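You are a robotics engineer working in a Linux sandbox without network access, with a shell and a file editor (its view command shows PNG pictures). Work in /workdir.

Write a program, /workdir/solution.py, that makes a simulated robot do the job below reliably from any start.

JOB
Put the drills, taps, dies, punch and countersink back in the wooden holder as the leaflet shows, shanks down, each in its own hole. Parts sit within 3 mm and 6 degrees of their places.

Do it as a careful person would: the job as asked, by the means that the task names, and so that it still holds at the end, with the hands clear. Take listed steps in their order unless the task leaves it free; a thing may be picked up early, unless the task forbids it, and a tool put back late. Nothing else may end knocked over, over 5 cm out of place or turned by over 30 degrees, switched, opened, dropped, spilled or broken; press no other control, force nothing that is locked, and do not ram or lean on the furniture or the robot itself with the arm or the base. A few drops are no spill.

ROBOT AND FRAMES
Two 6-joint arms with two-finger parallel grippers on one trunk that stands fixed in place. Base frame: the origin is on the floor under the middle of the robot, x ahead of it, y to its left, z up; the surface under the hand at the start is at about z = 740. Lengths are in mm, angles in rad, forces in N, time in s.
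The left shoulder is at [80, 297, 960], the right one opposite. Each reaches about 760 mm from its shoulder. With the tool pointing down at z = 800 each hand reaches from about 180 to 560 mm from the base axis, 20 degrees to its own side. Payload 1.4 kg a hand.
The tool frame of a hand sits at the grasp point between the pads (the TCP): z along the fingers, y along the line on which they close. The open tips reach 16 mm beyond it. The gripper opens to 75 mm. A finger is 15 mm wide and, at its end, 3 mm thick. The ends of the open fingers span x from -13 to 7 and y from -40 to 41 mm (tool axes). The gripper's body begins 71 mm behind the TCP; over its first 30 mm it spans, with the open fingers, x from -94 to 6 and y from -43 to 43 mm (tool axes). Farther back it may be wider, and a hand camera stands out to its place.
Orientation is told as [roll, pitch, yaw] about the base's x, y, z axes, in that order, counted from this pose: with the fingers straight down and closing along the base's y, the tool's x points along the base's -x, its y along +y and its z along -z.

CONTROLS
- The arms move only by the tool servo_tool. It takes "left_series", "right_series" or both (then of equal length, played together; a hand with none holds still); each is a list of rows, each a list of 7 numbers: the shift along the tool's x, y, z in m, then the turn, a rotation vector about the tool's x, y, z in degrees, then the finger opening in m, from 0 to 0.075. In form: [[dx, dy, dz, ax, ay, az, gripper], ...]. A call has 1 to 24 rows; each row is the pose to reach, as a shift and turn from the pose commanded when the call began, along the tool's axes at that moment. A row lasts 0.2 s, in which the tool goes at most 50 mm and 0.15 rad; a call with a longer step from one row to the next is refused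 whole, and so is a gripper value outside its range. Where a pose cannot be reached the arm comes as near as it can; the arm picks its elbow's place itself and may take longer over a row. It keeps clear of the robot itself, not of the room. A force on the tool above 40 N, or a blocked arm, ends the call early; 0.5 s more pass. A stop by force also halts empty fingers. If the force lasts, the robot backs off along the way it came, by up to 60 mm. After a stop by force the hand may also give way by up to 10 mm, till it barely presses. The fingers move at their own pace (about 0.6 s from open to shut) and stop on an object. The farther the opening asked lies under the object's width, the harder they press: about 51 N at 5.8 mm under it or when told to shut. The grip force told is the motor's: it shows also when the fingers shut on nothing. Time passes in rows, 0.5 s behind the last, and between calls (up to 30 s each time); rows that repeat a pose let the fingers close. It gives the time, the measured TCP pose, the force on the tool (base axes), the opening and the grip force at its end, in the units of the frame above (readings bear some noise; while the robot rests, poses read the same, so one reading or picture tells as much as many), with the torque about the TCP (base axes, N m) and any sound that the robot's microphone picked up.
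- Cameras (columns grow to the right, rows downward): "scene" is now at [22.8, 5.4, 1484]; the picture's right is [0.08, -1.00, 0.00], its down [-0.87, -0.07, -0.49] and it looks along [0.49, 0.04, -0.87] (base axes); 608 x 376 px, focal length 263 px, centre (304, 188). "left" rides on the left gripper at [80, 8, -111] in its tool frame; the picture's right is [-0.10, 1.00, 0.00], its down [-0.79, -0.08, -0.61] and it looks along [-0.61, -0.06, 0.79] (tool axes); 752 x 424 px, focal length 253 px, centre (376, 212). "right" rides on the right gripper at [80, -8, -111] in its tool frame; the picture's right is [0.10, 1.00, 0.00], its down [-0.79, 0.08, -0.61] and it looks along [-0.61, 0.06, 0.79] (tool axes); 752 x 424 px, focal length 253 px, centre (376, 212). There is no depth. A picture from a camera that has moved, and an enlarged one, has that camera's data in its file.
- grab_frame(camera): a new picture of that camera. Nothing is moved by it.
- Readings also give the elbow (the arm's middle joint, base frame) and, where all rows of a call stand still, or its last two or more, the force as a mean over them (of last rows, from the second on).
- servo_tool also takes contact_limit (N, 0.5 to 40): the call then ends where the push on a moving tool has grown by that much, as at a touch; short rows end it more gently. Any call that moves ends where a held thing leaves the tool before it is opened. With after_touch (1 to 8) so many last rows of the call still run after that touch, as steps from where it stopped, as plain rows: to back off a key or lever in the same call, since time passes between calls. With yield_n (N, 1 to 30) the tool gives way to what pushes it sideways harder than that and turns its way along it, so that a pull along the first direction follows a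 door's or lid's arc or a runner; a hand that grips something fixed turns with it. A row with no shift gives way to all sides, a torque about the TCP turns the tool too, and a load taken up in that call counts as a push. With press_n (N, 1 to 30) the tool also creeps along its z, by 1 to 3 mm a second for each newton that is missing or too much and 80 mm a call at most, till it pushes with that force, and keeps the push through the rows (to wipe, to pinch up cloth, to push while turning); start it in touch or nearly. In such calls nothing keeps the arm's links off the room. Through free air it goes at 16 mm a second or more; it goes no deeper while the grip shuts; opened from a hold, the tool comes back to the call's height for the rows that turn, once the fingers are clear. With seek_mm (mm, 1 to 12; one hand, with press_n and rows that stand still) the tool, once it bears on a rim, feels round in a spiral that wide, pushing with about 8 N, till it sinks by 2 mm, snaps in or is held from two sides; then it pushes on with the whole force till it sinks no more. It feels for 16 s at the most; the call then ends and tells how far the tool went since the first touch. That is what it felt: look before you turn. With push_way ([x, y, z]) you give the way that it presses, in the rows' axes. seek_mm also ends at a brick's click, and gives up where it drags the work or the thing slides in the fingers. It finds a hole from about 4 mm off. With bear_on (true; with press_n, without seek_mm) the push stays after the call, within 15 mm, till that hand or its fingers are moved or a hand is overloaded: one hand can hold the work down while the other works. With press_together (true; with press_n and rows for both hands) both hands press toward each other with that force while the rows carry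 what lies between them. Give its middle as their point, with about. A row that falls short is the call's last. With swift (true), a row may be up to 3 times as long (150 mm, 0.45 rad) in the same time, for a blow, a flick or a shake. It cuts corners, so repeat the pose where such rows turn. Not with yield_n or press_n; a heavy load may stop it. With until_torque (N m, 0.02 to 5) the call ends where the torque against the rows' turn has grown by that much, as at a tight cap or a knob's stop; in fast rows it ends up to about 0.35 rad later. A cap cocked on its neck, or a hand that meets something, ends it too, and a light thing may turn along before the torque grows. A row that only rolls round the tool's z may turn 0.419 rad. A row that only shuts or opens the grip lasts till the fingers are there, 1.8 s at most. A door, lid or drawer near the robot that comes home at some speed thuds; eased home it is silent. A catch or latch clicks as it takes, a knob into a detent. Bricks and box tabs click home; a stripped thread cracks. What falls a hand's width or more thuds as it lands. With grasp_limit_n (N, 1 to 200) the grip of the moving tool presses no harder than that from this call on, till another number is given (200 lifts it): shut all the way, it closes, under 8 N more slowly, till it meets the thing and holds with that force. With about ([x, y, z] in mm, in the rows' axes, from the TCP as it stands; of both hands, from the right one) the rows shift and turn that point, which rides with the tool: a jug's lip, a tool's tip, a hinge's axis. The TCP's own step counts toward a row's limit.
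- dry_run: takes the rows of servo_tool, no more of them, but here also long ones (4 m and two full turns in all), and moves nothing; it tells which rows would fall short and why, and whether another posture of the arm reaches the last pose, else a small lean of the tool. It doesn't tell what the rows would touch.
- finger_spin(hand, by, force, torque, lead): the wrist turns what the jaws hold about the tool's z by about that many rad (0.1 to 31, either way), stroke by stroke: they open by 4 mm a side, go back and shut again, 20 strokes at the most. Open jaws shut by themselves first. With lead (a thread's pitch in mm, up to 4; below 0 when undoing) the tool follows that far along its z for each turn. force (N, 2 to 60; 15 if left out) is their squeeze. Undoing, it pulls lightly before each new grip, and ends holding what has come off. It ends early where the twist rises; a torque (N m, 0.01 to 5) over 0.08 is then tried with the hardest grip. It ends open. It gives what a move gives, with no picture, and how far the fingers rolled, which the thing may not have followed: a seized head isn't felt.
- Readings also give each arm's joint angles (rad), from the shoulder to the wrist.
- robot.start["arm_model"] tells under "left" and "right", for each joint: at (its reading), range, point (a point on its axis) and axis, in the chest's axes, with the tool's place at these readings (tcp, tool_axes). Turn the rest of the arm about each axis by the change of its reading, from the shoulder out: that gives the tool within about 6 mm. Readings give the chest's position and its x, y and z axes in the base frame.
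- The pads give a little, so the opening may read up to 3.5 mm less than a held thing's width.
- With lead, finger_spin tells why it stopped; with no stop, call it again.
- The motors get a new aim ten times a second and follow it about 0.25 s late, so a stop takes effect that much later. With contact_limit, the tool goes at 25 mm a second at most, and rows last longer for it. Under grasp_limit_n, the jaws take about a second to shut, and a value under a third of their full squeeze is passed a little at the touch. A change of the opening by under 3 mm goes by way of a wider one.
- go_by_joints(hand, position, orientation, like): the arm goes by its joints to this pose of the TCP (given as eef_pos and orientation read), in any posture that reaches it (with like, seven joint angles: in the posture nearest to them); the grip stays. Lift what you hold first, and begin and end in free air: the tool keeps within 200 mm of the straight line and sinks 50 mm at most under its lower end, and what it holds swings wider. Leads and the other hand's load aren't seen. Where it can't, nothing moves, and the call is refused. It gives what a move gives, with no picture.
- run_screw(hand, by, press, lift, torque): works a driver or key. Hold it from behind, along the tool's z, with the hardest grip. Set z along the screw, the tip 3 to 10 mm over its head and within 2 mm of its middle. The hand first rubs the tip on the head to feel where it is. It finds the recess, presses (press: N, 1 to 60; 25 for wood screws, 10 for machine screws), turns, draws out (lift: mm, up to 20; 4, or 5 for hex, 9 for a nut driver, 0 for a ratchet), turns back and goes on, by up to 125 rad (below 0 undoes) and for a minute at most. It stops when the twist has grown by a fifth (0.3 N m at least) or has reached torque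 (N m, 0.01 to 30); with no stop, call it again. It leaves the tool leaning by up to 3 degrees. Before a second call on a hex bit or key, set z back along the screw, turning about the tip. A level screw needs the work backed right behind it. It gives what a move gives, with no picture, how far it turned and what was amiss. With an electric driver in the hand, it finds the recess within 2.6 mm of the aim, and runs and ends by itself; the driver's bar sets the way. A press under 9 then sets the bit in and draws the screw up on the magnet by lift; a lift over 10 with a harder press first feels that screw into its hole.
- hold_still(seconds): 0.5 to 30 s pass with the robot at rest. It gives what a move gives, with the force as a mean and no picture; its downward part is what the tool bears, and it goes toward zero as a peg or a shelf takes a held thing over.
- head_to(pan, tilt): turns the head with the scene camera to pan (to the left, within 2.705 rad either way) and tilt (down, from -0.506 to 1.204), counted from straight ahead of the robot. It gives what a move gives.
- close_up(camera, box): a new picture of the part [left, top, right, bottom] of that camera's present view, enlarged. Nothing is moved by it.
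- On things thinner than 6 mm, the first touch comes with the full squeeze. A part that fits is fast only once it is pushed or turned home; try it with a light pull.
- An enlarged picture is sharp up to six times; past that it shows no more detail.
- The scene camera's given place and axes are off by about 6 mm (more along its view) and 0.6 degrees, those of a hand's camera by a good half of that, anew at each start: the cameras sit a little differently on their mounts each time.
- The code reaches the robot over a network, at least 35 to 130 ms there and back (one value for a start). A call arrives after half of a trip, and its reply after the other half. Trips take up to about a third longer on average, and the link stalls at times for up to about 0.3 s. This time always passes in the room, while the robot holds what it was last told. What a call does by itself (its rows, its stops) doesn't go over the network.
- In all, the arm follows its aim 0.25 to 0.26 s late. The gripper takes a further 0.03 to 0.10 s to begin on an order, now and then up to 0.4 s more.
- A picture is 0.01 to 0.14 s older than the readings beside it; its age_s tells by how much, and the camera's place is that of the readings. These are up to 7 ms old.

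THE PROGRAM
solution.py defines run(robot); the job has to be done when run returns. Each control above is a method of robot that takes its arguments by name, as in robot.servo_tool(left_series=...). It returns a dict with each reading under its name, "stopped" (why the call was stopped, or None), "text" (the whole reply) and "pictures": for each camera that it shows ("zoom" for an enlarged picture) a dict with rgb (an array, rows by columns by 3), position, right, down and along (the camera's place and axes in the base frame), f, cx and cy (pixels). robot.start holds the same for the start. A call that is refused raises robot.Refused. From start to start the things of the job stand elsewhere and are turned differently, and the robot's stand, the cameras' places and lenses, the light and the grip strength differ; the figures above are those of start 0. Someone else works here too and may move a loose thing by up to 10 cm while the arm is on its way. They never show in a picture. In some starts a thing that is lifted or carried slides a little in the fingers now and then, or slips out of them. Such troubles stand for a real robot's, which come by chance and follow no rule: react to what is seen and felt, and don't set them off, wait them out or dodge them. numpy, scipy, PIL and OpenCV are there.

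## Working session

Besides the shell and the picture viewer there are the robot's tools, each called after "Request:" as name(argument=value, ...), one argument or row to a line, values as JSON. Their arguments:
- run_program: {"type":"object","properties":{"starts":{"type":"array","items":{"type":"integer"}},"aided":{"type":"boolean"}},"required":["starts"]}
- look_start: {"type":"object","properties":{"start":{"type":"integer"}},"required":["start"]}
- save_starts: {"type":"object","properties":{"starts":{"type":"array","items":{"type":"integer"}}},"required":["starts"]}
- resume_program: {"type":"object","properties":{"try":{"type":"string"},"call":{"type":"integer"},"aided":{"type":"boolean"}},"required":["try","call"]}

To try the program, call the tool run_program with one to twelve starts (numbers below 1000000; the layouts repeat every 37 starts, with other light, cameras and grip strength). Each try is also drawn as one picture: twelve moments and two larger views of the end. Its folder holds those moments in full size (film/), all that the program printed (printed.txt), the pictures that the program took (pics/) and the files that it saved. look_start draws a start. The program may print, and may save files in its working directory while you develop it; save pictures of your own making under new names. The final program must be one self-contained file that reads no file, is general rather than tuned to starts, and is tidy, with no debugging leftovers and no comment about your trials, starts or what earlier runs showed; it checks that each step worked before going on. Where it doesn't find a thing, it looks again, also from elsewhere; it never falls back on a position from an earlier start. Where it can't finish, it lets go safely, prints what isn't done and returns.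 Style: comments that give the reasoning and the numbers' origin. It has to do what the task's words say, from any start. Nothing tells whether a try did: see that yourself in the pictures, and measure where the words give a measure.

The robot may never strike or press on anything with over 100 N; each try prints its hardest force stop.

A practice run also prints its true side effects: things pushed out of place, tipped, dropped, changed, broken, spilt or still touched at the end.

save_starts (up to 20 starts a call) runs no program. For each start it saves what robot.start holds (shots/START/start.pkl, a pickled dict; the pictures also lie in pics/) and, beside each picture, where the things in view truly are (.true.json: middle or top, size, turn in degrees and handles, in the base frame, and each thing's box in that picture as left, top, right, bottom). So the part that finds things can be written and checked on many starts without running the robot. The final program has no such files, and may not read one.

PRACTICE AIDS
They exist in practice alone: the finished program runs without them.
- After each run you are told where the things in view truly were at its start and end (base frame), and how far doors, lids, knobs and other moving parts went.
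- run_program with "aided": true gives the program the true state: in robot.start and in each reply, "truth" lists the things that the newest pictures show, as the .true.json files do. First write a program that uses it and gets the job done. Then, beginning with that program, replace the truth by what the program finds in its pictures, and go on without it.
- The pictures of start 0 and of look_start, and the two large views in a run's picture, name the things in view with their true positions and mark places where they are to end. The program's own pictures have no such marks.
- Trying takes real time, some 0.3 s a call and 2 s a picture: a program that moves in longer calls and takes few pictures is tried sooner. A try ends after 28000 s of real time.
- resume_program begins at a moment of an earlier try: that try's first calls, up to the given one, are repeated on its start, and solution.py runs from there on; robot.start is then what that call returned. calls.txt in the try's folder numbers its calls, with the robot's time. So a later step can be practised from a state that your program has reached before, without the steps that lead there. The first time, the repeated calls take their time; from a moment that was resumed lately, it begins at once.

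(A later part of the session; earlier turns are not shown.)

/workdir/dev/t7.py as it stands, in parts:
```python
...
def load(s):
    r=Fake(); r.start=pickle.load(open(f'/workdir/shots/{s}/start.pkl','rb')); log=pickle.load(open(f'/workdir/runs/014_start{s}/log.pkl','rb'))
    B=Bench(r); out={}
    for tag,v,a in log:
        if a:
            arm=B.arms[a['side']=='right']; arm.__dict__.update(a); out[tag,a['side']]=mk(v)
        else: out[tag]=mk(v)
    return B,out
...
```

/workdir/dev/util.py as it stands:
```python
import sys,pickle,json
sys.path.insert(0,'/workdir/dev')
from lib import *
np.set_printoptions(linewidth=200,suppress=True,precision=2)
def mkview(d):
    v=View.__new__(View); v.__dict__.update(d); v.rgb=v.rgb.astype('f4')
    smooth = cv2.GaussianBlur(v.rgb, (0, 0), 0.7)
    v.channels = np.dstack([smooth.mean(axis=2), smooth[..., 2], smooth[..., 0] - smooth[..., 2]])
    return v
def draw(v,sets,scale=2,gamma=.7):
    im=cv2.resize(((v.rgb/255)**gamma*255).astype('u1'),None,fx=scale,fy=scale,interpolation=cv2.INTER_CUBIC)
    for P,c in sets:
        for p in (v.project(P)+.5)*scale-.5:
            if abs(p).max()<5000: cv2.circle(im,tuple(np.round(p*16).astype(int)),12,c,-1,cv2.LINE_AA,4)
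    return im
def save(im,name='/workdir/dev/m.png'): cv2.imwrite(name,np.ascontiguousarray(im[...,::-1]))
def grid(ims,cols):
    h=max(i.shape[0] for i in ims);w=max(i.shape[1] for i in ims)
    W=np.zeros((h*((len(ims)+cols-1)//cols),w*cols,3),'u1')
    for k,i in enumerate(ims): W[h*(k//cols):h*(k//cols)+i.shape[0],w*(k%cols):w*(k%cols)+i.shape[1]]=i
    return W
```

```bash
cd /workdir/dev/src; cat 60_moves.py
```

```text
# ---------------------------------------------------------------------------------------
# Planning: how to hold a part, from where to look, and by which way to go
# ---------------------------------------------------------------------------------------

PINCH = np.array([1.5, 0.0, 12.5])      # a part's axis runs through here, between the tips
FINGER_HEEL = np.array([6.0, 0.0, 16.0])    # the lowest point of a leaning finger
PICK_ROOM, RELEASE_ROOM = 15.0, 8.0     # how much wider than the part the fingers open
ARMS_APART = 25.0


class Setback(Exception):
    """A step did not work out; what is known of the things has been brought up to date."""


def grip_heights(part):
    """How high over the part's foot the fingers may end: over the holder when it is home, and
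    on the part's thickest stretch. A low die is only started into its pocket."""
    if part.kind == "die":
        return [min(0.4 * part.length, 6.0)]
    highest = {"drill": part.length - 24, "tap": part.length - 18, "punch": 48, "countersink": 31}[part.kind]
    return np.unique([min(highest, part.depth + 14), highest])[::-1]


def nominal_hold(lean, height):
    """The pose in the tool's frame of an upright part that is gripped with that lean."""
    axes = hand_axes(0, lean)
    return inverse(frame(axes, (-(axes @ PINCH)[0], 0, height - (axes @ FINGER_HEEL)[2])))


def upright(hold, foot, heading):
    """The tool's pose that stands a part, held at `hold`, upright on `foot`."""
    along = hold[:3, 2]
    forward = unit(np.cross((0, 1, 0), along))
    axes = turn([0, 0, np.radians(heading)]) @ np.array([forward, np.cross(along, forward), along])
    return frame(axes, foot - axes @ hold[:3, 3])


class Obstacles:
    """The things as they stand now, but for some. Slim parts count as points against the
    gripper's solids, and the large things as solids against its skin."""

    def __init__(self, bench, but=()):
        things = [thing for thing in bench.things() if thing not in but]
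        self.large = [(inverse(thing.pose), thing.solids) for thing in things if not isinstance(thing, Part)]
        self.points = np.vstack([np.zeros((0, 3))] + [carry(thing.pose, thing.skin) for thing in things
                                                      if isinstance(thing, Part)])

    def clearance(self, arm, pose, angles, opening, enough, laden=False):
        """The least distance of the arm from them (with its load if laden), up to `enough`."""
        bodies = [(pose, gripper_solids(round(opening)), gripper_skin(round(opening)))]
        if laden and arm.load:
            bodies.append((pose @ arm.hold, arm.load.solids, arm.load.skin))
        links = arm.balls(angles)[0][2:LINK_BALLS]
        least = min(arm.off_trunk(angles, opening, enough), cdist(links, self.points).min(initial=np.inf) - LINK_RADIUS)
        for back, solids in self.large:
            for solid in solids:
                least = min(least, solid.clearance(carry(back, links), LINK_RADIUS + enough) - LINK_RADIUS)
        for body, own_solids, skin in bodies:
            for solids, points in [(own_solids, carry(inverse(body), self.points)),
                                   *((solids, carry(back @ body, skin)) for back, solids in self.large)]:
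                least = min(least, *(solid.clearance(points, enough) for solid in solids))
        return least


class Planner:
    def __init__(self, bench):
        self.bench = bench

    def other(self, arm):
        return next(other for other in self.bench.arms if other is not arm)

    def apart(self, arm, angles, others=None):
        """The distance of the arm at these angles from the other one, in any of its postures."""
        other = self.other(arm)
        centres, radii = arm.balls(angles)
        balls = [other.balls(posture) for posture in others or [other.angles]]
        return min((cdist(centres, far) - radii[:, None] - far_radii).min() for far, far_radii in balls)

    # --- grips ---

    def stance(self, arm, part, hold, foot, opening, obstacles=None):
        """The best heading at which the arm can stand the part on `foot` or take it from there,
        going straight down and up. Gives a score, which is negative if there is none, and it."""
        obstacles = obstacles or Obstacles(self.bench, [part])
        ahead = arm.heading_to(foot)
        # A die's grip is meant to come near what it stands on, so that much is let off.
        lifts = (6 if part.kind == "die" else 0, 25, 70)
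        best = (-1.0, ahead)
        for swing in sorted(steps(70, 10), key=abs):
            ceiling, score, angles = 17 - abs(swing) / 20, np.inf, None
            for lift in lifts:
                if min(score, ceiling) <= best[0]:
                    break
                pose = upright(hold, foot + lift * UP, ahead + swing)
                angles, room = arm.angles_for(pose, angles)
                clear = obstacles.clearance(arm, pose, angles, opening, 9) if room > 0.03 else 0
                # Room of 9 mm and 0.2 rad is all that the errors of a move can use up.
                score = min(score, ceiling - 9 + clear - 20 * max(0.2 - room, 0) if clear > 2.5 else -1)
            if min(score, ceiling) > best[0]:
                best = (score, ahead + swing)
        return best

    def grip(self, part, start, goal):
        """The best arm, hold and heading to take the part from start to goal, or None."""
        obstacles, width = Obstacles(self.bench, [part]), 2 * part.radius
        best = (-20.0, None)
        for arm in sorted(self.bench.arms, key=lambda arm: norm(start - arm.base)):
            # An arm that reaches far across leaves the other one no room to watch.
            crossing = max(0, -start[1] * np.sign(arm.base[1]) - 40) / 30
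            # At 30 degrees the hand's camera sees the foot well and the body clears the pegs.
            for lean in (30, 40, 20, 50, 55, 10, 60, 0):
                for height in grip_heights(part):
                    hold, cost = nominal_hold(lean, height), abs(lean - 30) / 10 + crossing
                    if 17 - cost <= best[0]:
                        continue
                    there = self.stance(arm, part, hold, goal, width + RELEASE_ROOM, obstacles)[0]
                    if there > 0 and there - cost > best[0]:
                        here, heading = self.stance(arm, part, hold, start, width + PICK_ROOM, obstacles)
                        if here > 0 and min(here, there) - cost > best[0]:
                            best = (min(here, there) - cost, (arm, hold, heading))
        trace("grip", part.name, best[0], best[1] and (best[1][0].side, np.array([np.degrees(np.arcsin(-best[1][1][0, 2])), best[1][2]])))
        return best[1]

    def staging_spot(self, part, later):
        """A free spot to which the part can be taken now, and from which it can be taken home
        when things stand as in `later`, a context in which they do."""
        bench = self.bench
        spots = bench.free_spots(30, part.radius + 35, but=part)
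        local = carry(inverse(bench.holder.pose), spots)
        spots = spots[(local[:, 0] > -185) & (local[:, 0] < 0)]
        farthest = np.max([np.linalg.norm(spots - arm.base, axis=1) for arm in bench.arms], axis=0)
        for spot in spots[np.argsort(farthest)][:40:3]:
            if self.grip(part, part.pose[:3, 3], spot):
                with later():
                    if self.grip(part, spot, bench.seat_of(part) - part.depth * UP):
                        return spot
        return None

    # --- looking ---

    def viewpoint(self, arm, points, distance, slant, across=None):
        """A pose from which the arm's camera sees the points, as nearly as can be from that
        distance and that many degrees off the vertical, and not along the heading `across`."""
        target, obstacles = points.mean(axis=0), Obstacles(self.bench)
        options = lattice(distance * np.array([1, 1.2, 1.45]), (15, 30, 45, 55, 65), steps(45, 15))
        costs = options[:, 0] / 80 + np.abs(options[:, 1] - slant) / 15 + np.abs(options[:, 2]) / 25
        for far, slant, swing in options[np.argsort(costs)]:
            heading = arm.heading_to(target) + swing
            eye = target - far * hand_axes(heading, slant)[:, 2]
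            axes = hand_axes(heading, slant - 20)       # the fingers begin 28 degrees off the tool's z
            pose = frame(axes, eye - axes @ arm.mount[:3, 3])
            angles, room = arm.angles_for(pose)
            # That high, the fingers also clear the tallest drill if it has not been found yet.
            if (room > 0.1 and pose[2, 3] > BENCH_Z + 140 and self.apart(arm, angles) > ARMS_APART + 15
                    and self.sees(arm, pose, points, across)
                    and obstacles.clearance(arm, pose, angles, 60, 25) >= 25):
                return pose
        return None

    def sees(self, arm, pose, points, across=None):
        """Whether the arm's camera, with the tool at pose, has the points in clear view. To add
        to a view along the heading `across`, it has to look from the side, and not too steeply."""
        eye = (pose @ arm.mount)[:3, 3]
        sight = points.mean(axis=0) - eye
        x, y, z = unit(sight) @ pose[:3, :3]
        aside = across is None or abs(np.sin(bearing(sight) - np.radians(across))) > 0.6 and sight[2] > -0.8 * norm(sight)
        return (aside and norm(sight) < 470 and 0.15 < -x / z < 0.48 and abs(y / z) < 0.5
                and self.bench.in_sight(eye, points, [arm, self.other(arm).load]).all())

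    # --- ways ---

    def route(self, arm, goal, opening, shy):
        """Corners of a way to goal: straight up, across, and straight down; also the postures
        along it. It keeps off the other arm if shy. None if there is no way."""
        start, obstacles = arm.pose(), Obstacles(self.bench, [arm.load])
        least = min(ARMS_APART / 2, self.apart(arm, arm.angles) - 8) if shy else -np.inf

        def raised(pose, level):
            """Straight above it, as near to that height as the arm reaches."""
            lifts = np.arange(max(level - pose[2, 3], 0), 0, -12)
            return next((higher for higher in (shifted(pose, lift * UP) for lift in lifts)
                         if arm.angles_for(higher)[1] > 0.02), pose)

        for margin, rise, pull in lattice((16, 8), np.arange(0, 200, 24), (0, 60, -60, 130)):
            level = min(start[2, 3], goal[2, 3]) + rise
            first, last = raised(start, level), raised(goal, level)
            corners = [first, *(nudged(first, share * offset(first, last)) for share in (0.25, 0.75)), last]
            for corner in corners[1:3]:
                corner[:3, 3] += pull * unit((arm.base - corner[:3, 3]) * [1, 1, 0])
                corner[2, 3] = max(corner[2, 3], level)
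            # Straight above a grip or a viewpoint there is no less room than at it.
            legs = [(pose, False) for pose in poses_along([start, first], 40)]
            legs += [(pose, True) for pose in (first, *poses_along(corners, 16))]
            legs += [(pose, False) for pose in poses_along([last, goal], 40)]
            postures = [arm.angles]
            for pose, across in legs:
                angles, room = arm.angles_for(pose, postures[-1])
                if (room < 0 or self.apart(arm, angles) < least
                        or across and obstacles.clearance(arm, pose, angles, opening, margin, True) < margin):
                    break
                postures.append(angles)
            else:
                return corners, postures
        return None

    def travel(self, arm, goal, opening=None, onward=()):
        """Take the tool to goal. An idle other arm makes way, also for the poses `onward`."""
        opening = arm.opening if opening is None else opening
        widest, busy = max(opening, arm.gap), self.other(arm).load is not None
        route = self.route(arm, goal, widest, shy=busy)
        if route and not busy:
            route[1].extend(arm.angles_for(pose, route[1][-1])[0] for pose in onward)
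        if route and not busy and min(self.apart(arm, angles) for angles in route[1]) < ARMS_APART:
            self.make_way(self.other(arm), route[1])
            route = self.route(arm, goal, widest, shy=True)
        if not route:
            raise Setback("there is no free way")
        self.follow(arm, route[0], goal, opening)

    def follow(self, arm, corners, goal, opening):
        """Each leg is a move of its own, so that no corner is cut."""
        if corners[0][2, 3] - arm.pose()[2, 3] > 3:
            self.move(arm, corners[0])
        self.move(arm, *corners[1:], opening=opening)
        if corners[-1][2, 3] - goal[2, 3] > 3:
            self.move(arm, goal)

    def make_way(self, arm, postures):
        """Draw the arm back to its own side, clear of those postures of the other arm."""
        obstacles = Obstacles(self.bench)
        for height, reach, swing in lattice((220, 170), (270, 220), (-15, 5, 25, 50)):
            heading = swing * np.sign(arm.base[1])
            spot = arm.base + turn([0, 0, np.radians(heading)]) @ (reach, 0, 0)
            goal = frame(hand_axes(heading, 5), (*spot[:2], BENCH_Z + height))
            angles, room = arm.angles_for(goal)
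            if (room > 0 and self.apart(arm, angles, postures) > ARMS_APART + 10
                    and obstacles.clearance(arm, goal, angles, arm.gap, 16) >= 16):
                route = self.route(arm, goal, arm.gap, shy=True)
                if route:
                    return self.follow(arm, route[0], goal, arm.opening)

    @staticmethod
    def move(arm, *targets, **options):
        if not arm.move(*targets, **options):
            raise Setback(f"the {arm.side} arm was stopped: {arm.stopped}")
```

```bash
cd /workdir/dev/src; cat 70_job.py; cat ../harness.py ../build.sh ../tr.sh ../ov.py ../sub.py ../t13.py
```

```text
# ---------------------------------------------------------------------------------------
# The job
# ---------------------------------------------------------------------------------------

# Spots in the holder's frame that are looked at, in turn, for things that are missing.
SEARCH_SPOTS = ((-40, 170), (-120, -330), (60, -330), (90, -90), (-150, -60), (90, 150), (-140, 280))


class Job:
    def __init__(self, robot):
        self.robot = robot
        self.bench = Bench(robot)
        self.planner = Planner(self.bench)

    # --- finding things ---

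    def find_holder(self):
        """Spread the hands high over the bench, then take the likeliest holder that the hands'
        cameras confirm."""
        bench = self.bench
        for ahead, aside, lean in ((290, 230, 5), (260, 330, 15), (330, 150, 10)):
            for arm in bench.arms:
                spot = (ahead, aside * np.sign(arm.base[1]), BENCH_Z + 230)
                self.planner.move(arm, frame(hand_axes(0, lean), spot), opening=60)
                arm.find_fingers()
            views = [arm.picture() for arm in bench.arms]
            scene = View(self.robot.grab_frame(camera="scene")["pictures"]["scene"])
            for source in (scene, *views):
                for _, bench.holder.pose in sorted(bench.holder_candidates(source), key=lambda c: -c[0])[:2]:
                    oriented = [(arm, view) for arm, view in zip(bench.arms, views) if bench.orient(arm, view, True)]
                    for arm, view in oriented:
                        bench.take_stock(arm, view)
                    if oriented:
                        return True
        return False

    def search(self, parts):
        """Look over the bench from near by until these parts are found."""
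        bench, planner = self.bench, self.planner
        for spot in SEARCH_SPOTS:
            if all(part.place for part in parts):
                return
            point = carry(bench.holder.pose, [(*spot, 10)])
            for arm in sorted(bench.arms, key=lambda arm: norm(point - arm.base)):
                pose = planner.viewpoint(arm, point, 300, 30)
                if pose is not None:
                    planner.travel(arm, pose, 60)
                    arm.find_fingers()
                    bench.take_stock(arm, bench.look(arm))
                    break

    def sight(self, arm, part):
        """Measure the part from the hand that is about to take it. Someone may have moved it."""
        bench = self.bench
        view = bench.look(arm, carry(part.pose, (0, 0, min(part.length, 20))), 2)
        if part.place == "rack":
            if bench.rack not in view.anchors:
                view = bench.look(arm)
                bench.cover_grippers(view)
                bench.find_rack(view)
                raise Setback("the rack is not where it was")
        else:
            share, part.pose = bench.examine(arm, view, part, part.pose, 10)
            if not share:
                part.place = part.pose = None
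                raise Setback(f"the {part.name} is not where it was")

    # --- taking a part ---

    def pick(self, part, goal):
        """Take the part in a way that lets it be put on `goal`. Gives the arm that has it."""
        bench, planner = self.bench, self.planner
        grip = planner.grip(part, part.pose[:3, 3], goal)
        if not grip:
            raise Setback(f"no hand can take the {part.name}")
        arm, hold, heading = grip

        def over(lift):
            return upright(hold, part.pose[:3, 3] + lift * UP, heading)

        clear = part.length - carry(inverse(hold), FINGER_HEEL)[2] + 22     # fingers over its top
        planner.travel(arm, over(clear), 2 * part.radius + PICK_ROOM, onward=[over(0)])
        bench.look(arm)
        self.sight(arm, part)
        if norm(offset(arm.pose(), over(clear))[:2]) > 2:
            planner.move(arm, over(clear - 8))
        allowed = np.array([1.5, 0.2 * part.length]) if part.kind == "die" else np.array([2.0, 4.0])
        for attempt in range(5):
            planner.move(arm, over(12), over(0), row_mm=12)
            self.sight(arm, part)
            miss = offset(arm.pose(), over(0))
            trace("pick miss", miss[:3], np.degrees(miss[3:]))
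            if np.all(np.array([norm(miss[:2]), abs(miss[2])]) < allowed * (1 + attempt / 5)):
                break
        else:
            raise Setback(f"the fingers do not come to rest at the {part.name}")
        arm.grip(0, rows=4)
        trace("gap", part.name, arm.gap)
        if not self.holds(arm, part):
            arm.grip(2 * part.radius + PICK_ROOM)
            raise Setback(f"the {part.name} is not between the fingers")
        arm.load, arm.hold, part.place = part, inverse(arm.pose()) @ part.pose, "hand"
        arm.hold[1, 3] -= carry(arm.hold, carry(inverse(hold), PINCH))[1]      # the jaws centre it
        planner.move(arm, shifted(arm.pose(), (RACK_TOP + 5) * UP), row_mm=10)
        return arm

    @staticmethod
    def holds(arm, part):
        """The pads give, so the gap may read up to 3.5 mm under the part's width."""
        return -4.5 < arm.gap - 2 * part.radius < 2

    # --- putting it down ---

    def post_watcher(self, arm, spot, heading):
        """Have the other hand's camera look at the spot from the side. Gives the arms that see it."""
        planner, watcher = self.planner, self.planner.other(arm)
        points = spot + np.outer((4, 12, 22), UP)
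        if not planner.sees(watcher, watcher.pose(), points, heading):
            pose = planner.viewpoint(watcher, points, 290, 55, heading)
            if pose is None:
                return [arm]
            planner.travel(watcher, pose, 60)
            self.bench.look(watcher)
        return [watcher, arm]

    def views_of_load(self, arm, lookers):
        foot = (arm.pose() @ arm.hold)[:3, 3]
        return [self.bench.look(looker, foot, np.clip(norm(looker.camera()[:3, 3] - foot) / 90, 2.5, 4))
                for looker in lookers]

    def fit_load(self, arm, views, pose, spread, above=-1.0):
        """Fit the held part to the views, and note how it sits in the fingers if they show it."""
        pose, _, share, _ = self.bench.measure(views, arm.load, pose, spread, 2, above)
        trace("load", self.bench.shares, offset(arm.pose() @ arm.hold, pose)[:3], np.degrees(offset(arm.pose() @ arm.hold, pose)[3:5]))
        if share > 0.3:
            arm.hold = inverse(arm.pose()) @ pose
        return share > 0.3

    def gauge(self, arm, lookers):
        """Measure afresh how the part sits in the fingers. It may have slid, or swung about the
        line between the pads, so all such poses are tried first."""
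        views = self.views_of_load(arm, lookers)
        pose = arm.pose() @ arm.hold

        def likeliest(poses, width, costs):
            models = [self.bench.visible(view, arm.load, pose) for view in views]
            scores = sum(scan(view, edges, poses, width) for view, edges in zip(views, models) if len(edges))
            return poses[np.argmax(scores - costs)]

        grid = lattice(np.arange(-6, 30, 1.5), np.radians(steps(30, 1.5)))
        swings = [frame(turn([0, swing, 0]), PINCH - turn([0, swing, 0]) @ PINCH) for swing in grid[:, 1]]
        slides = flat_frames(np.outer(-grid[:, 0], UP), 0)
        pose = likeliest(arm.pose() @ np.array(swings) @ arm.hold @ slides, 1.5, np.abs(grid) @ (0.002, 0.1))
        shifts = lattice(steps(3, 1), steps(3, 1), steps(3, 1))
        pose = likeliest(flat_frames(shifts, 0) @ pose, 1.0, 0.005 * np.linalg.norm(shifts, axis=1))
        if not self.fit_load(arm, views, pose, doubt(2, 2, 0.03)):
            raise Setback(f"the {arm.load.name} cannot be made out in the fingers")

    def track(self, arm, lookers):
        """Where the held part's foot is, or None if the part has shifted in the fingers. The
        foot's rim is not used, as it cannot be told from the hole's close under it."""
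        views = self.views_of_load(arm, lookers)
        if self.fit_load(arm, views, arm.pose() @ arm.hold, doubt(0.4, 0.2, 0.004), above=2.0):
            return (arm.pose() @ arm.hold)[:3, 3]
        return None

    def insert(self, arm):
        """Bring the held part over its hole, line it up by sight, and let it down into it."""
        bench, planner, part = self.bench, self.planner, arm.load
        mouth = bench.seat_of(part)
        opening = 2 * part.radius + RELEASE_ROOM
        score, heading = planner.stance(arm, part, arm.hold, mouth - part.depth * UP, opening)

        def over(lift):
            return upright(arm.hold, mouth + lift * UP, heading)

        planner.travel(arm, over(25), onward=[over(-part.depth)])
        bench.look(arm)
        lookers = self.post_watcher(arm, mouth, heading)
        self.gauge(arm, lookers)
        # The base joint has backlash, so it is always brought in from the same side.
        aside = 5 * np.cross(UP, unit((mouth - arm.base) * [1, 1, 0]))
        for attempt in range(8):
            planner.move(arm, shifted(over(20), aside), over(12), over(4), row_mm=8)
            foot = self.track(arm, lookers)
            if foot is None:
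                planner.move(arm, over(25))
                self.gauge(arm, lookers)
                continue
            miss = foot - mouth
            trace("hover miss", miss)
            if norm(miss[:2]) > 1.0 + 0.1 * attempt:
                continue
            planner.move(arm, shifted(arm.pose(), -(miss[2] + part.depth + 1) * UP), row_mm=5, touching=True)
            bench.look(arm, mouth, 2.5)
            pose = arm.pose() @ arm.hold
            trace("sunk", pose[:3, 3] - mouth, arm.force)
            if mouth[2] - pose[2, 3] > (-1.5 if part.kind == "die" else part.depth / 2):
                break
            planner.move(arm, shifted(arm.pose(), 15 * UP))
        else:
            raise Setback(f"the {part.name} does not go into its hole")
        self.release(arm, opening)
        part.place, part.pose = "seat", bench.holder.pose @ frame(None, part.seat - part.depth * UP)
        planner.move(arm, shifted(arm.pose(), 30 * UP), row_mm=12)
        self.check(part, lookers)

    def check(self, part, lookers):
        """See that the part sits in its place."""
        bench = self.bench
        views = [bench.look(looker, bench.seat_of(part), 2.5) for looker in lookers]
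        pose, _, share, _ = bench.measure(views, part, part.pose, doubt(1, 3, 0.05), 3)
        step = offset(part.pose, pose)
        trace("check", part.name, bench.shares, step[:3], np.degrees(step[3:5]))

    def release(self, arm, opening):
        arm.grip(opening, rows=3)
        arm.load = arm.hold = None

    def recover(self):
        """After a setback: if a part has left the fingers, look whether it fell into a hole."""
        bench = self.bench
        for arm in bench.arms:
            part = arm.load
            if part and ("left the tool" in str(arm.stopped) or not self.holds(arm, part)):
                trace("LOST", part.name, carry(inverse(bench.holder.pose), (arm.pose() @ arm.hold)[:3, 3]), arm.gap)
                self.release(arm, 2 * part.radius + PICK_ROOM)
                part.place = part.pose = None
                self.planner.move(arm, shifted(arm.pose(), 30 * UP))
                bench.look(arm)
                if part.racked:
                    pose = bench.rack.pose @ frame(None, part.slot)
                    view = bench.look(arm, carry(pose, 30 * UP), 2)
                    score = scan(view, bench.visible(view, part, pose), pose[None], 2)[0]
                    trace("in slot", score)
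                    if score > 0.5:
                        part.place = "rack"

    def put_back(self, part):
        for attempt in range(5):
            try:
                if part.place is None:
                    self.search([part])
                if part.place is None:
                    return
                if part.place != "hand":
                    self.pick(part, self.bench.seat_of(part) - part.depth * UP)
                self.insert(next(arm for arm in self.bench.arms if arm.load))
                return
            except Setback as setback:
                trace("SETBACK", str(setback))
                self.recover()
        raise Setback("giving up")

    def work(self):
        self.find_holder()
        self.search(self.bench.parts)
        for part in self.bench.parts:
            self.put_back(part)


def run(robot):
    Job(robot).work()


# ---- dev harness ----
import pickle, time, traceback, json
_run = run
class Counted:
    def __init__(s, r): s.r = r; s.n = 0; s.start = r.start; s.Refused = r.Refused; s.clock = 0
    def __getattr__(s, name):
        f = getattr(s.r, name)
        def g(*a, **k):
            s.n += 1; out = f(*a, **k); s.clock = out.get('clock', s.clock)
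            if out.get('stopped'): trace('STOPPED', s.n, out['stopped'])
            t = out.get('text', '')
            for l in t.splitlines():
                if any(w in l.lower() for w in ('sound', 'thud', 'click', 'short', 'heard')): trace('TEXT', s.n, l[:200])
            return out
        return g
LOG = []
def run(robot):
    R = Counted(robot); t0 = time.time()
    _trace = globals()['trace']
    globals()['trace'] = lambda *a: _trace(f'#{R.n}', *a)
    _pic, _meas = Arm.picture, Bench.measure
    def pic(self, *a, **k):
        v = _pic(self, *a, **k); v.n = R.n; return v
    def meas(self, views, thing, *a, **k):
      out = _meas(self, views, thing, *a, **k)
      for view in views:
        e = self.visible(view, thing, out[0])
        LOG.append((getattr(view, 'n', -1), view.camera, getattr(thing, 'name', 'rack'), out[0], out[2], carry(out[0], e.points).astype('f4')))
      return out
    Arm.picture, Bench.measure = pic, meas
    _init = Job.__init__; J = []
    def init(self, r): _init(self, r); J.append(self)
    Job.__init__ = init
    try: _run(R)
    except BaseException as e:
        TRACE.append(traceback.format_exc()); print('EXC', repr(e)[:150])
    finally:
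        open('trace.txt', 'w').write('\n'.join(TRACE) + '\n')
        b = J[0].bench
        pickle.dump((LOG, b.holder.pose), open('log.pkl', 'wb'))
        print('calls', R.n, 'clock', round(R.clock), 'real', round(time.time() - t0), 'seated', sum(p.place == 'seat' for p in b.parts), 'setbacks', sum('SETBACK' in l for l in TRACE), 'lost', sum('LOST' in l for l in TRACE))
#!/bin/bash
cd /workdir; cat dev/src/*.py > dev/lib.py; cp dev/lib.py solution.py
[ -n "$1" ] && cat "$1" >> solution.py
python3 -m py_compile solution.py
#!/bin/bash
# tr.sh RUN [from-pattern]: compact trace
grep -v "^ " /workdir/runs/$1*/trace.txt | sed -n "/${2:-grip}/,\$p" | grep -v "orient" | cut -c1-${3:-110}
# ov.py RUNDIR scale cols n[:name][:crop]... : overlays of logged measurements
from util import *
import glob
from PIL import Image
def getview(run,n,cam=None):
    calls=[int(l.split()[0]) for l in open(run+'/calls.txt') if 'close_up' in l or 'grab_frame' in l]
    f=sorted(glob.glob(f'{run}/pics/*.png'),key=lambda f:int(f.split('/')[-1].split('_')[0]))[3:][calls.index(n)]; j=json.load(open(f[:-4]+'.json'))
    j['rgb']=np.array(Image.open(f).convert('RGB')); v=View(j)
    if cam is not None: v.camera=cam
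    return v
if __name__=='__main__':
    run=glob.glob(f'/workdir/runs/{sys.argv[1]}*')[0]; LOG,H=pickle.load(open(run+'/log.pkl','rb')); sc=float(sys.argv[2]); ims=[]
    for a in sys.argv[4:]:
        n,name,crop=(a.split(':')+['',''])[:3]; n=int(n); E=[e for e in LOG if e[0]==n and name in e[2]]
        v=getview(run,n,E[-1][1] if E else None); im=draw(v,[(E[-1][5],(255,0,0))] if E else [],sc,.8)
        if crop and E:
            c=(v.project(E[-1][5]).mean(0)*sc).astype(int); h=int(int(crop)*sc); im=im[max(0,c[1]-h):c[1]+h,max(0,c[0]-h):c[0]+h]
        im=np.ascontiguousarray(im); cv2.putText(im,str(n),(3,14),0,.5,(0,0,255),1); ims.append(im)
    save(grid(ims,int(sys.argv[3])))
def sub(p,*pairs):
    p='/workdir/dev/src/'+p if '/' not in p else p
    s=open(p).read()
    for a,b in pairs:
        assert a in s,(p,a)
        s=s.replace(a,b)
    open(p,'w').write(s)
def between(p,a,b,new):
    p='/workdir/dev/src/'+p
    s=open(p).read(); i=s.index(a); j=s.index(b,i) if b else len(s)
    open(p,'w').write(s[:i]+new+s[j:])
# kinematic dry test of the job logic (no vision, perfect arms)
from t10 import *
import traceback
class V0: anchors=[]
def fake(s):
    B=world(s); J=Job.__new__(Job); J.bench=B; J.planner=Planner(B); J.stats=dict(moves=0,solo=0,way=0,minclear=99,minapart=999)
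    if 'leaflet' not in truth(s): B.leaflet.pose=B.holder.pose@frame(None,(100,-100,0))
    for a in B.arms:
        def move(*targets,opening=None,a=a,**k):
            J.stats['moves']+=1
            if opening is not None: a.opening=a.gap=opening
            for p in poses_along([a.pose(),*targets],20):
                a.angles,room=a.angles_for(p,a.angles)
                if room<0: raise RuntimeError('unreachable')
                J.stats['minapart']=min(J.stats['minapart'],round(J.planner.apart(a,a.angles)))
            return True
        def grip(opening,a=a,**k):
            a.opening=opening; a.gap=opening or 2*J.cur.radius-1
        a.move,a.grip=move,grip
        a.move(frame(hand_axes(0,5),(290,230*np.sign(a.base[1]),970)),opening=60)
    J.stats['minapart']=999
    B.look=lambda *a,**k:V0; J.sight=lambda *a:None
    def gauge(arm,lookers,slid=False):
        J.stats['solo']+=slid and len(lookers)<2
        return arm.pose()@arm.hold
    J.gauge=lambda a,l:gauge(a,l,True); J.track=lambda a,l:gauge(a,l)[:3,3]; J.check=lambda *a:True
    mw=J.planner.make_way
    def make_way(*a): J.stats['way']+=1; return mw(*a)
    J.planner.make_way=make_way
    return J
if __name__=='__main__':
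  for s in map(int,sys.argv[1:]):
    J=fake(s); t=time.time(); o=[]
    for p in J.bench.parts:
        if p.place is None: continue
        J.cur=p
        try: J.put_back(p)
        except Exception as e:
            tb=traceback.extract_tb(e.__traceback__); o.append(f"{p.name}: {e} @{[f.name for f in tb[2:-1]]}")
            for a in J.bench.arms: a.load=a.hold=None; a.gap=a.opening=30; a.angles=a.angles_for(frame(hand_axes(0,5),(290,230*np.sign(a.base[1]),970)))[0]
            p.place='seat'; p.pose=frame(None,J.bench.seat_of(p)-p.depth*UP)
    print(s,*[f'{k} {v}' for k,v in J.stats.items() if k!='minclear'],round(time.time()-t),o,flush=True)
```

```bash
cd /workdir/dev; ls ../runs | tail -8; ./tr.sh 021_start1 "grip M12 tap" 130 | head -40; echo ----; ./tr.sh 021_start3 "grip M10 tap" 130 | head -30
```

```text
019_start0
020_start0
020_start1
020_start3
020_start4
021_start1
021_start3
021_start4
#202 grip M12 tap 17 [left [30 -21.49]]
#209 pick miss [0.42 0.92 2.52] [-0.1 -0.21 0.08]
#210 gap M12 tap 10.6
#216 load [0.7 0.57] [1.44 0.14 4.9] [0.12 -1.15]
#219 load [0.59 0.57] [0.33 -0.38 -0] [0.07 0.12]
#219 hover miss [0.17 0.18 4.02]
#221 sunk [3.13 -1.99 -1.01] [2.9 -0.7 11.5]
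Traceback (most recent call last):
Refused: row 1 steps farther than a row can; nothing moved

----
#254 grip M10 tap 17 [left [30 13.21]]
#262 pick miss [-0.52 0.43 0.28] [-0.19 -0.34 -0.25]
#263 gap M10 tap 8.4
#270 load [0.97 0.86] [0.04 0.22 1.5] [-0.01 -0.35]
#273 load [0.8 0.89] [-0.24 0.02 0] [-0 0.14]
#273 hover miss [-3.72 0.48 0.05]
#276 load [0.9 0.8] [-0.02 -0.01 0] [0.01 0.13]
#276 hover miss [-2.19 1.35 1.22]
#279 load [0.88 0.79] [-0.13 0.04 0] [0.02 0.11]
#279 hover miss [-1.19 0.97 3.89]
#282 load [0.82 0.83] [0.01 0.01 0] [0.13 0.04]
#282 hover miss [0.46 -1.19 3.28]
#284 sunk [21.84 -4.48 0.16] [-4.2 0.8 8.9]
Traceback (most recent call last):
Refused: row 1 steps farther than a row can; nothing moved
```

```bash
cd /workdir/dev; for r in 020_start0 021_start1 021_start3; do echo == $r; ./tr.sh $r grip 120 | grep -E "grip|hover|sunk|check" | cut -c1-90; done | head -150
```

```text
== 020_start0
#20 grip 14 mm drill 15.86 [left [30 -35.83]]
#40 hover miss [-3.95 -0.26 1.01]
#43 hover miss [1.73 0.96 3.02]
#46 hover miss [-0.66 1.84 3.71]
#49 hover miss [0.82 0.89 3.55]
#51 sunk [1.13 -0.85 -23.95] [-0.3 1.4 3]
#55 check 14 mm drill [0.65 0.57] [0.46 -0.1 -1.63] [-0.08 0.2]
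#55 grip 10.2 mm drill 17 [left [30 -4.03]]
#74 hover miss [2.17 1.76 3.69]
#77 hover miss [1.16 0.97 3.8]
#80 hover miss [0.57 0.47 1.96]
#82 sunk [0.33 -0.32 -23.3] [1.6 -0.8 1.9]
#86 check 10.2 mm drill [0.8 0.44] [0.35 -0.3 -0.99] [0.08 0.11]
#86 grip 8.5 mm drill 16 [left [30 -39.98]]
#103 hover miss [-0.04 1.6 1.16]
#106 hover miss [-0.42 0.65 1.3]
#108 sunk [0.37 -0.01 -23.45] [0.5 0.8 3.6]
#112 check 8.5 mm drill [0.86 0.49] [0.26 -0.03 -0.01] [0.28 0.23]
#112 grip 6.8 mm drill 17 [left [30 -12.89]]
#131 hover miss [-0.99 1.72 3.82]
#134 hover miss [-1.52 2.69 0.83]
#137 hover miss [0.07 -0.12 4.44]
#139 sunk [2.63 -1.77 -1.57] [1.5 -1 5.5]
#143 hover miss [0.37 -0.02 -1.15]
#145 sunk [0.23 0 -22.92] [0.3 0.4 3.1]
#149 check 6.8 mm drill [0.78 0.46] [0.04 0.31 0] [-0.02 -0.34]
#149 grip punch 16 [left [30 -8.74]]
#170 hover miss [0.9 1.27 2.62]
#173 hover miss [-0.5 1.45 2.53]
#176 hover miss [1.87 -1.54 5.48]
#179 hover miss [0.51 -1.27 2.13]
#182 hover miss [-0.84 1.07 4.76]
#184 sunk [-0.09 -0.19 -23.64] [0.5 0.2 3.3]
#188 check punch [0.85 0.47] [0.12 -0.16 -1.13] [-0.28 -0.57]
#188 grip M16 tap 16 [left [30 -15.92]]
#206 hover miss [1.51 0.44 1.43]
#209 hover miss [-0.48 0.54 3.13]
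#211 sunk [-0.11 -0.47 -21.5] [0.2 1.5 4.8]
#215 check M16 tap [0.67 0.58] [-0.34 0.21 0.06] [1 0.46]
#215 grip M12 tap 17 [left [30 -10.27]]
#233 hover miss [1.08 0.27 2.76]
#236 hover miss [0.78 -0.29 2.91]
#238 sunk [0.38 -0.25 -23.98] [-1.5 0.8 3.3]
#242 check M12 tap [0.81 0.87] [0.04 0.15 0.01] [0.58 0.66]
#242 grip M10 tap 17 [left [30 -6.17]]
#261 hover miss [0.15 0.94 2.08]
#263 sunk [0.47 0.17 -23.7] [0.1 0.6 2]
#267 check M10 tap [0.74 0.88] [0.35 0.13 -0.01] [0.22 0.33]
#267 grip M8 tap 15.5 [left [30 -41.86]]
#289 hover miss [0.13 1.48 1.5]
#292 hover miss [1.07 2.34 3.2]
#295 hover miss [-1.07 0.1 2.94]
#297 sunk [0.3 -0.36 -23.67] [0.3 0.7 2.9]
#301 check M8 tap [0.61 0.65] [0.21 0.31 0.05] [1.08 0.23]
#301 grip countersink 14.76 [left [30 -65.35]]
#324 hover miss [-2.13 -2.49 2.58]
#327 hover miss [1.49 -1.16 2.68]
#330 hover miss [2.21 0.03 4.54]
#333 hover miss [2.21 0.23 3.65]
#336 hover miss [-0.4 0.35 3.65]
#338 sunk [-0.03 -0.66 -23.11] [1.2 0.2 1.4]
#342 check countersink [0.7 0.62] [0.08 -0.07 0.31] [0.52 -0.25]
#342 grip M16 die 13.75 [right [30 -2.88]]
#362 hover miss [-0.8 0.16 3.51]
#364 sunk [0.18 0.18 -4.5] [-0.2 0.5 1.8]
#368 check M16 die [0.86 0.78] [0.21 0.25 -0.25] [0.75 -0.38]
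#368 grip M12 die 13.35 [right [30 78.95]]
#389 hover miss [-0.24 -0.7 3.29]
#391 sunk [0.79 0.52 -3.6] [-1.3 -0.5 2.5]
#395 check M12 die [0.87 0.8] [0.68 -0.05 0.2] [0.12 0.82]
#395 grip M10 die 12.65 [right [30 77.54]]
#404 grip M10 die 12.65 [right [30 77.27]]
#424 hover miss [-2.85 -0.24 1.13]
#427 hover miss [-0.82 1.04 3.54]
#430 hover miss [-1.46 -0.6 3.59]
#433 hover miss [0 -1.78 3.32]
#436 hover miss [-0.16 1.19 5.13]
#438 sunk [-0.11 0.78 -3.99] [-1.1 0.1 3.5]
#442 check M10 die [0.88 0.2] [0.39 0.13 -0.52] [-1.22 -1.46]
#442 grip M8 die 12.35 [right [30 67.54]]
#464 hover miss [-2.84 2.71 2.96]
#467 hover miss [0.21 -1.47 2.81]
#470 hover miss [-1.37 0.54 4.13]
#473 hover miss [1.34 -0.66 4.18]
#476 hover miss [0.22 0.06 3.57]
#478 sunk [0.89 0.32 -3.52] [-0.7 -0.2 4.8]
#482 check M8 die [0.85 0.81] [0.69 0.43 -0.05] [0.18 -1.84]
== 021_start1
#20 grip 14 mm drill 16 [left [40 -20.25]]
#39 hover miss [0.21 1.33 2.1]
#42 hover miss [1.75 2.15 3.27]
#45 hover miss [0.09 -0.16 4.19]
#47 sunk [0.3 -0.57 -23.82] [0.4 0 2.6]
#51 check 14 mm drill [0.82 0.76] [0.3 -0.35 -1.1] [0.03 0.36]
#51 grip 10.2 mm drill 17 [left [30 -16.41]]
#73 hover miss [4.71 1.06 7.36]
#76 hover miss [-0.74 2.09 -0.28]
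#79 hover miss [-2.54 2.7 1.71]
#82 hover miss [0.73 -1.47 4.67]
#85 hover miss [-0.67 0.76 3.46]
#87 sunk [-0.52 0.13 -23.59] [-7.5 5.9 1.5]
#91 check 10.2 mm drill [0.77 0.69] [-0.29 0.03 -0.22] [-0.07 -0.02]
#91 grip 8.5 mm drill 17 [left [30 -25.88]]
#108 hover miss [-0.04 0.99 0.08]
#110 sunk [0.29 -0.49 -23.55] [2 -1.2 2]
#114 check 8.5 mm drill [0.91 0.6] [0.02 -0.32 -0.01] [0.15 0.09]
#114 grip 6.8 mm drill 17 [left [30 -22.65]]
#136 hover miss [1.08 2.08 3.57]
#139 hover miss [0.6 0.99 4.9]
#142 hover miss [-0.01 -0.79 4.22]
#144 sunk [0.41 -0.55 -23.52] [0.7 0.1 3]
#148 check 6.8 mm drill [0.81 0.81] [-0.05 -0.25 -0.01] [0.29 0.17]
#148 grip punch 14.5 [left [50 -17.89]]
#170 hover miss [0.66 -0.63 2.08]
#172 sunk [0.73 -0.49 -23.99] [-0.9 1 2.4]
#176 check punch [0.96 0.94] [0.09 0.09 0.61] [0.11 -0.1]
#176 grip M16 tap 16.5 [left [30 -24.1]]
#193 hover miss [0.95 -0.55 3]
#196 hover miss [0.94 0.03 3.52]
#198 sunk [0.17 -0.04 -23.5] [0.3 -0.1 3.6]
#202 check M16 tap [0.71 0.78] [-0.06 0.26 0.02] [0.24 0.6]
#202 grip M12 tap 17 [left [30 -21.49]]
#219 hover miss [0.17 0.18 4.02]
#221 sunk [3.13 -1.99 -1.01] [2.9 -0.7 11.5]
== 021_start3
#21 grip 14 mm drill 17 [left [30 22.78]]
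#39 hover miss [-0.31 2.34 1.06]
#42 hover miss [-0.43 1.86 3]
#45 hover miss [1.74 -1 3.24]
#48 hover miss [1.24 1.27 4.47]
#51 hover miss [0.39 0.07 4.25]
#53 sunk [-0.19 -0.53 -23.71] [1.5 0.7 2.9]
#57 check 14 mm drill [0.76 0.56] [-0.31 -0.44 -1.3] [-0.09 0.1]
#57 grip 10.2 mm drill 17 [left [30 10.8]]
#79 hover miss [-0.13 2.84 -0.02]
#82 hover miss [0.76 2.67 2.17]
#85 hover miss [-1.64 0.06 1.66]
#88 hover miss [0.03 1.75 3.16]
#91 hover miss [0.13 -2.12 4.22]
#94 hover miss [-0.73 0.28 2.49]
#96 sunk [0.52 -0.09 -23.55] [1.2 0.6 0.9]
#100 check 10.2 mm drill [0.8 0.81] [-0.1 -0.25 -0.45] [-0.16 0.37]
#100 grip 8.5 mm drill 17 [left [30 13.31]]
#118 hover miss [-0.86 0.77 1.48]
#121 hover miss [-1.84 -1.45 1.47]
#124 hover miss [-0.64 1.85 3.33]
#127 hover miss [0.15 0.2 3.07]
#129 sunk [0.44 0.03 -23.65] [-3.5 1 3.6]
#133 check 8.5 mm drill [0.78 0.71] [0.19 -0.01 -0.01] [0.09 0.27]
```

```bash
cd /workdir/dev; sed -n 208,225p ../runs/021_start1/calls.txt | cut -c1-150; python3 ov.py 021_start1 1.6 3 215::110 216::110 218::110 219::110 && echo ok
```

```text
208 169.6 s servo_tool
209 169.7 s close_up
210 171.3 s servo_tool
211 172.5 s servo_tool
212 173.4 s servo_tool
213 175.3 s servo_tool
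214 175.4 s grab_frame
215 175.6 s close_up
216 175.7 s close_up
217 177.4 s servo_tool
218 177.5 s close_up
219 177.6 s close_up
220 179.5 s servo_tool
221 179.7 s close_up
ok
```

View /workdir/dev/m.png

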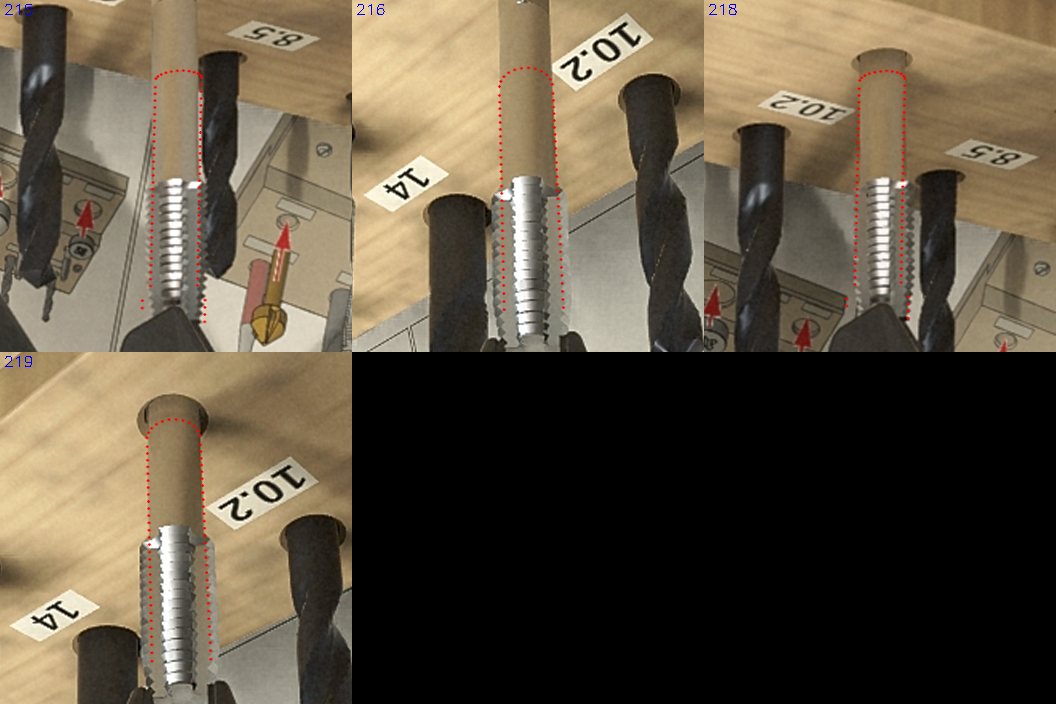

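```bash
cd /workdir/dev; for r in 020_start0 021_start1 021_start3; do echo == $r; ./tr.sh $r grip 120 | grep -A1 -E " gap " | grep -v "^--" | paste - - | awk '{$1=""; print}' | cut -c1-110; done; python3 ov.py 021_start3 1.3 4 269::100 270::100 281::100 282::100 && echo ok
```

```text
== 020_start0
 gap 14 mm drill 12.8 #37 load [0.55 0.96] [1 1] [-0.14 0.13 1.57] [0.26 0.36]
 gap 10.2 mm drill 8.8 #71 load [0.95 0.57] [1 1] [-0.41 0.72 2.33] [0.26 0.02]
 gap 8.5 mm drill 7.2 #100 load [1 0.74] [2 1] [-0.26 0.33 1.63] [0.98 0.63]
 gap 6.8 mm drill 5.3 #128 load [0.98 0.72] [2 1] [1.23 -0.54 0.97] [-0.59 -0.13]
 gap punch 8.5 #167 load [0.96 0.47] [1 1] [0.93 -0.15 2.24] [-0.16 -0.43]
 gap M16 tap 14.5 #203 load [0.68 0.81] [2 1] [0.19 0.64 3.11] [0.22 -0.35]
 gap M12 tap 10.5 #230 load [0.85 0.81] [2 1] [-0.41 -0.63 1.32] [-0.5 0.23]
 gap M10 tap 8.6 #258 load [0.91 0.87] [2 1] [-0.78 0.42 1.5] [0.08 0.22]
 gap M8 tap 6.4 #286 load [0.91 0.62] [2 1] [-0.45 0.39 1.25] [0.26 0.18]
 gap countersink 19.1 #321 load [0.96 0.89] [1 1] [1.54 1.04 0.33] [0.88 -2.28]
 gap M16 die 44.2 #359 load [0.98 0.83] [1 1] [-0.21 -0.11 -1.25] [0.65 -1.95]
 gap M12 die 36.9 #386 load [0.9 0.81] [1 2] [0.87 0.81 -0.55] [-0.16 -0.58]
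 gap M10 die 28.5 #421 load [0.89 0.94] [1 2] [0.73 0.77 -0.82] [-0.76 0.42]
 gap M8 die 23.6 #461 load [0.95 0.81] [1 2] [1.03 1.44 -1.35] [-0.58 -0.64]
== 021_start1
 gap 14 mm drill 12.9 #36 load [0.91 0.98] [0.06 0.94 1.75] [0.83 0.17]
 gap 10.2 mm drill 8.7 #70 load [0.97 0.84] [1.85 -0.69 1.18] [0.3 -0.11]
 gap 8.5 mm drill 7.2 #105 load [1 0.97] [-0.16 0.25 1.15] [0.11 -0.05]
 gap 6.8 mm drill 5.7 #133 load [0.98 1] [1.45 -0.57 2.92] [0.02 -0.23]
 gap punch 8.4 #167 load [0.96 0.99] [-0.89 0.43 1.67] [0.21 0.66]
 gap M16 tap 14.4 #190 load [0.9 0.86] [0.13 0.11 1.65] [0.23 0.08]
 gap M12 tap 10.6 #216 load [0.7 0.57] [1.44 0.14 4.9] [0.12 -1.15]
== 021_start3
 gap 14 mm drill 12.9 #36 load [0.95 0.91] [-0.47 -0.15 1.89] [-0.16 0.13]
 gap 10.2 mm drill 8.7 #76 load [0.84 0.94] [0.45 0.71 1.36] [0.57 0.08]
 gap 8.5 mm drill 7.2 #115 load [0.98 1] [0.46 0.24 1] [0.17 0.01]
 gap 6.8 mm drill 5.3 #151 load [0.98 0.97] [1.7 0.05 0.65] [0.11 -0.35]
 gap punch 8.7 #184 load [0.97 0.98] [0.25 0.21 1.41] [0.2 -0.03]
 gap M16 tap 14.4 #214 load [0.77 0.65] [-0.49 0.19 1.62] [0.38 0.69]
 gap M12 tap 10.3 #245 load [0.86 0.64] [0.42 1.08 0.92] [1 -0.05]
 gap M10 tap 8.4 #270 load [0.97 0.86] [0.04 0.22 1.5] [-0.01 -0.35]
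ok
```

View /workdir/dev/m.png

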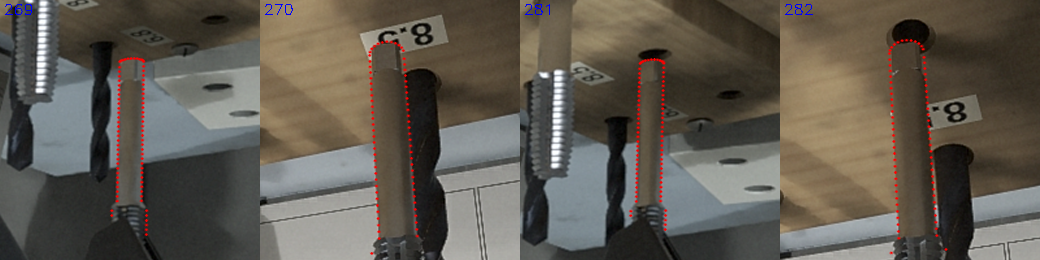

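```bash
cd /workdir/dev; ./tr.sh 021_start4 "grip counter" 120 | head -12; python3 - <<'E'
import pickle
L,H=pickle.load(open('/workdir/runs/021_start4/log.pkl','rb'))
print([(e[0],round(e[4],2)) for e in L if 'counter' in e[2]])
E
```

```text
#306 grip countersink 12.41 [left [10 -2.34]]
#312 examine countersink [-193.36 64.3 0] [0 1]
#312 SETBACK the countersink is not where it was
#316 leaflet 1.04 [111 -72 0]
#316 likely 0.54 [90 -287 0]
#317 examine countersink [89.79 -291.48 -0] [0.21 0.23]
#317 likely 0.52 [81 -269 0]
#318 examine countersink [72.67 -260.36 -0.01] [0.29 0.17]
#318 likely 0.51 [63 -239 0]
#319 examine countersink [66.13 -240.79 0.01] [0.28 0.23]
#319 likely 0.44 [72 -254 0]
#320 examine countersink [69.44 -246.05 0.02] [0.31 0.26]
[(8, np.float64(0.18)), (9, np.float64(0.14)), (10, np.float64(0.2)), (11, np.float64(0.28)), (12, np.float64(0.13)), (13, np.float64(0.02)), (14, 0.0), (15, np.float64(0.21)), (16, np.float64(0.15)), (17, np.float64(0.33)), (18, np.float64(0.21)), (19, np.float64(0.44)), (20, np.float64(0.28)), (21, np.float64(0.28)), (22, np.float64(0.2)), (23, np.float64(0.19)), (24, np.float64(0.2)), (28, np.float64(0.17)), (31, np.float64(0.82)), (312, np.float64(0.0)), (317, np.float64(0.21)), (318, np.float64(0.29)), (319, np.float64(0.28)), (320, np.float64(0.31)), (321, np.float64(0.04)), (324, np.float64(0.83)), (329, np.float64(0.0)), (334, np.float64(0.11)), (335, np.float64(0.15)), (336, np.float64(0.05)), (337, np.float64(0.13)), (338, np.float64(0.17)), (341, np.float64(0.84)), (346, np.float64(0.0)), (351, np.float64(0.55)), (352, np.float64(0.11)), (353, np.float64(0.15)), (354, np.float64(0.59)), (355, np.float64(0.06)), (358, np.float64(0.81)), (363, np.float64(0.0)), (368, np.float64(0.21)), (369, np.float64(0.08)), (370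, np.float64(0.69)), (371, np.float64(0.21)), (372, 0.0), (375, np.float64(0.82)), (380, np.float64(0.0))]
```

```bash
cd /workdir/dev; python3 ov.py 021_start4 2.2 3 31:counter:90 312:counter:90 324:counter:90 && echo ok
```

```text
ok
```

View /workdir/dev/m.png

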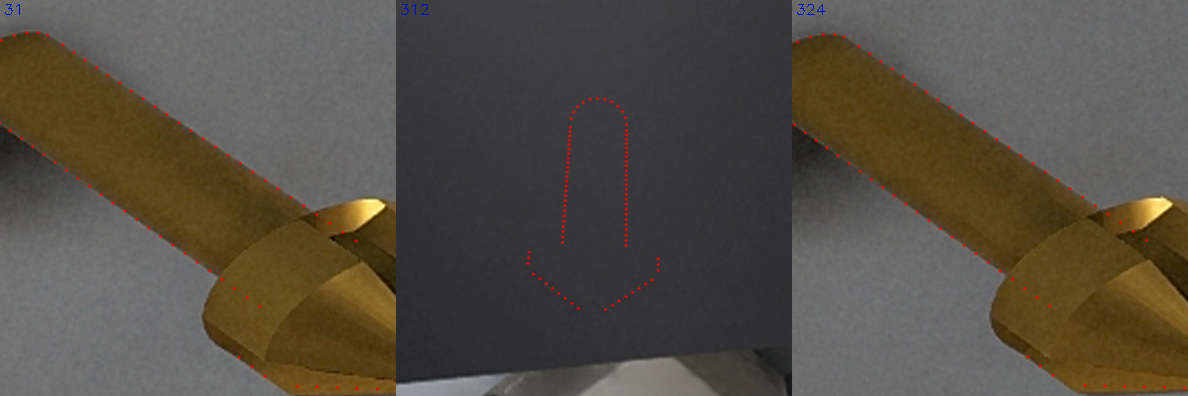

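```bash
cd /workdir/dev; python3 ov.py 021_start4 0.7 2 311 312:counter && python3 -c "
from PIL import Image
a=Image.open('m.png'); b=Image.open('/workdir/shots/4/pics/000_scene.png') if __import__('os').path.exists('/workdir/shots/4/pics/000_scene.png') else None
print(a.size)
if b:
    c=Image.new('RGB',(a.width,a.height+b.height)); c.paste(a,(0,0)); c.paste(b,(0,a.height)); c.save('m.png')
"
```

```text
(1052, 297)
```

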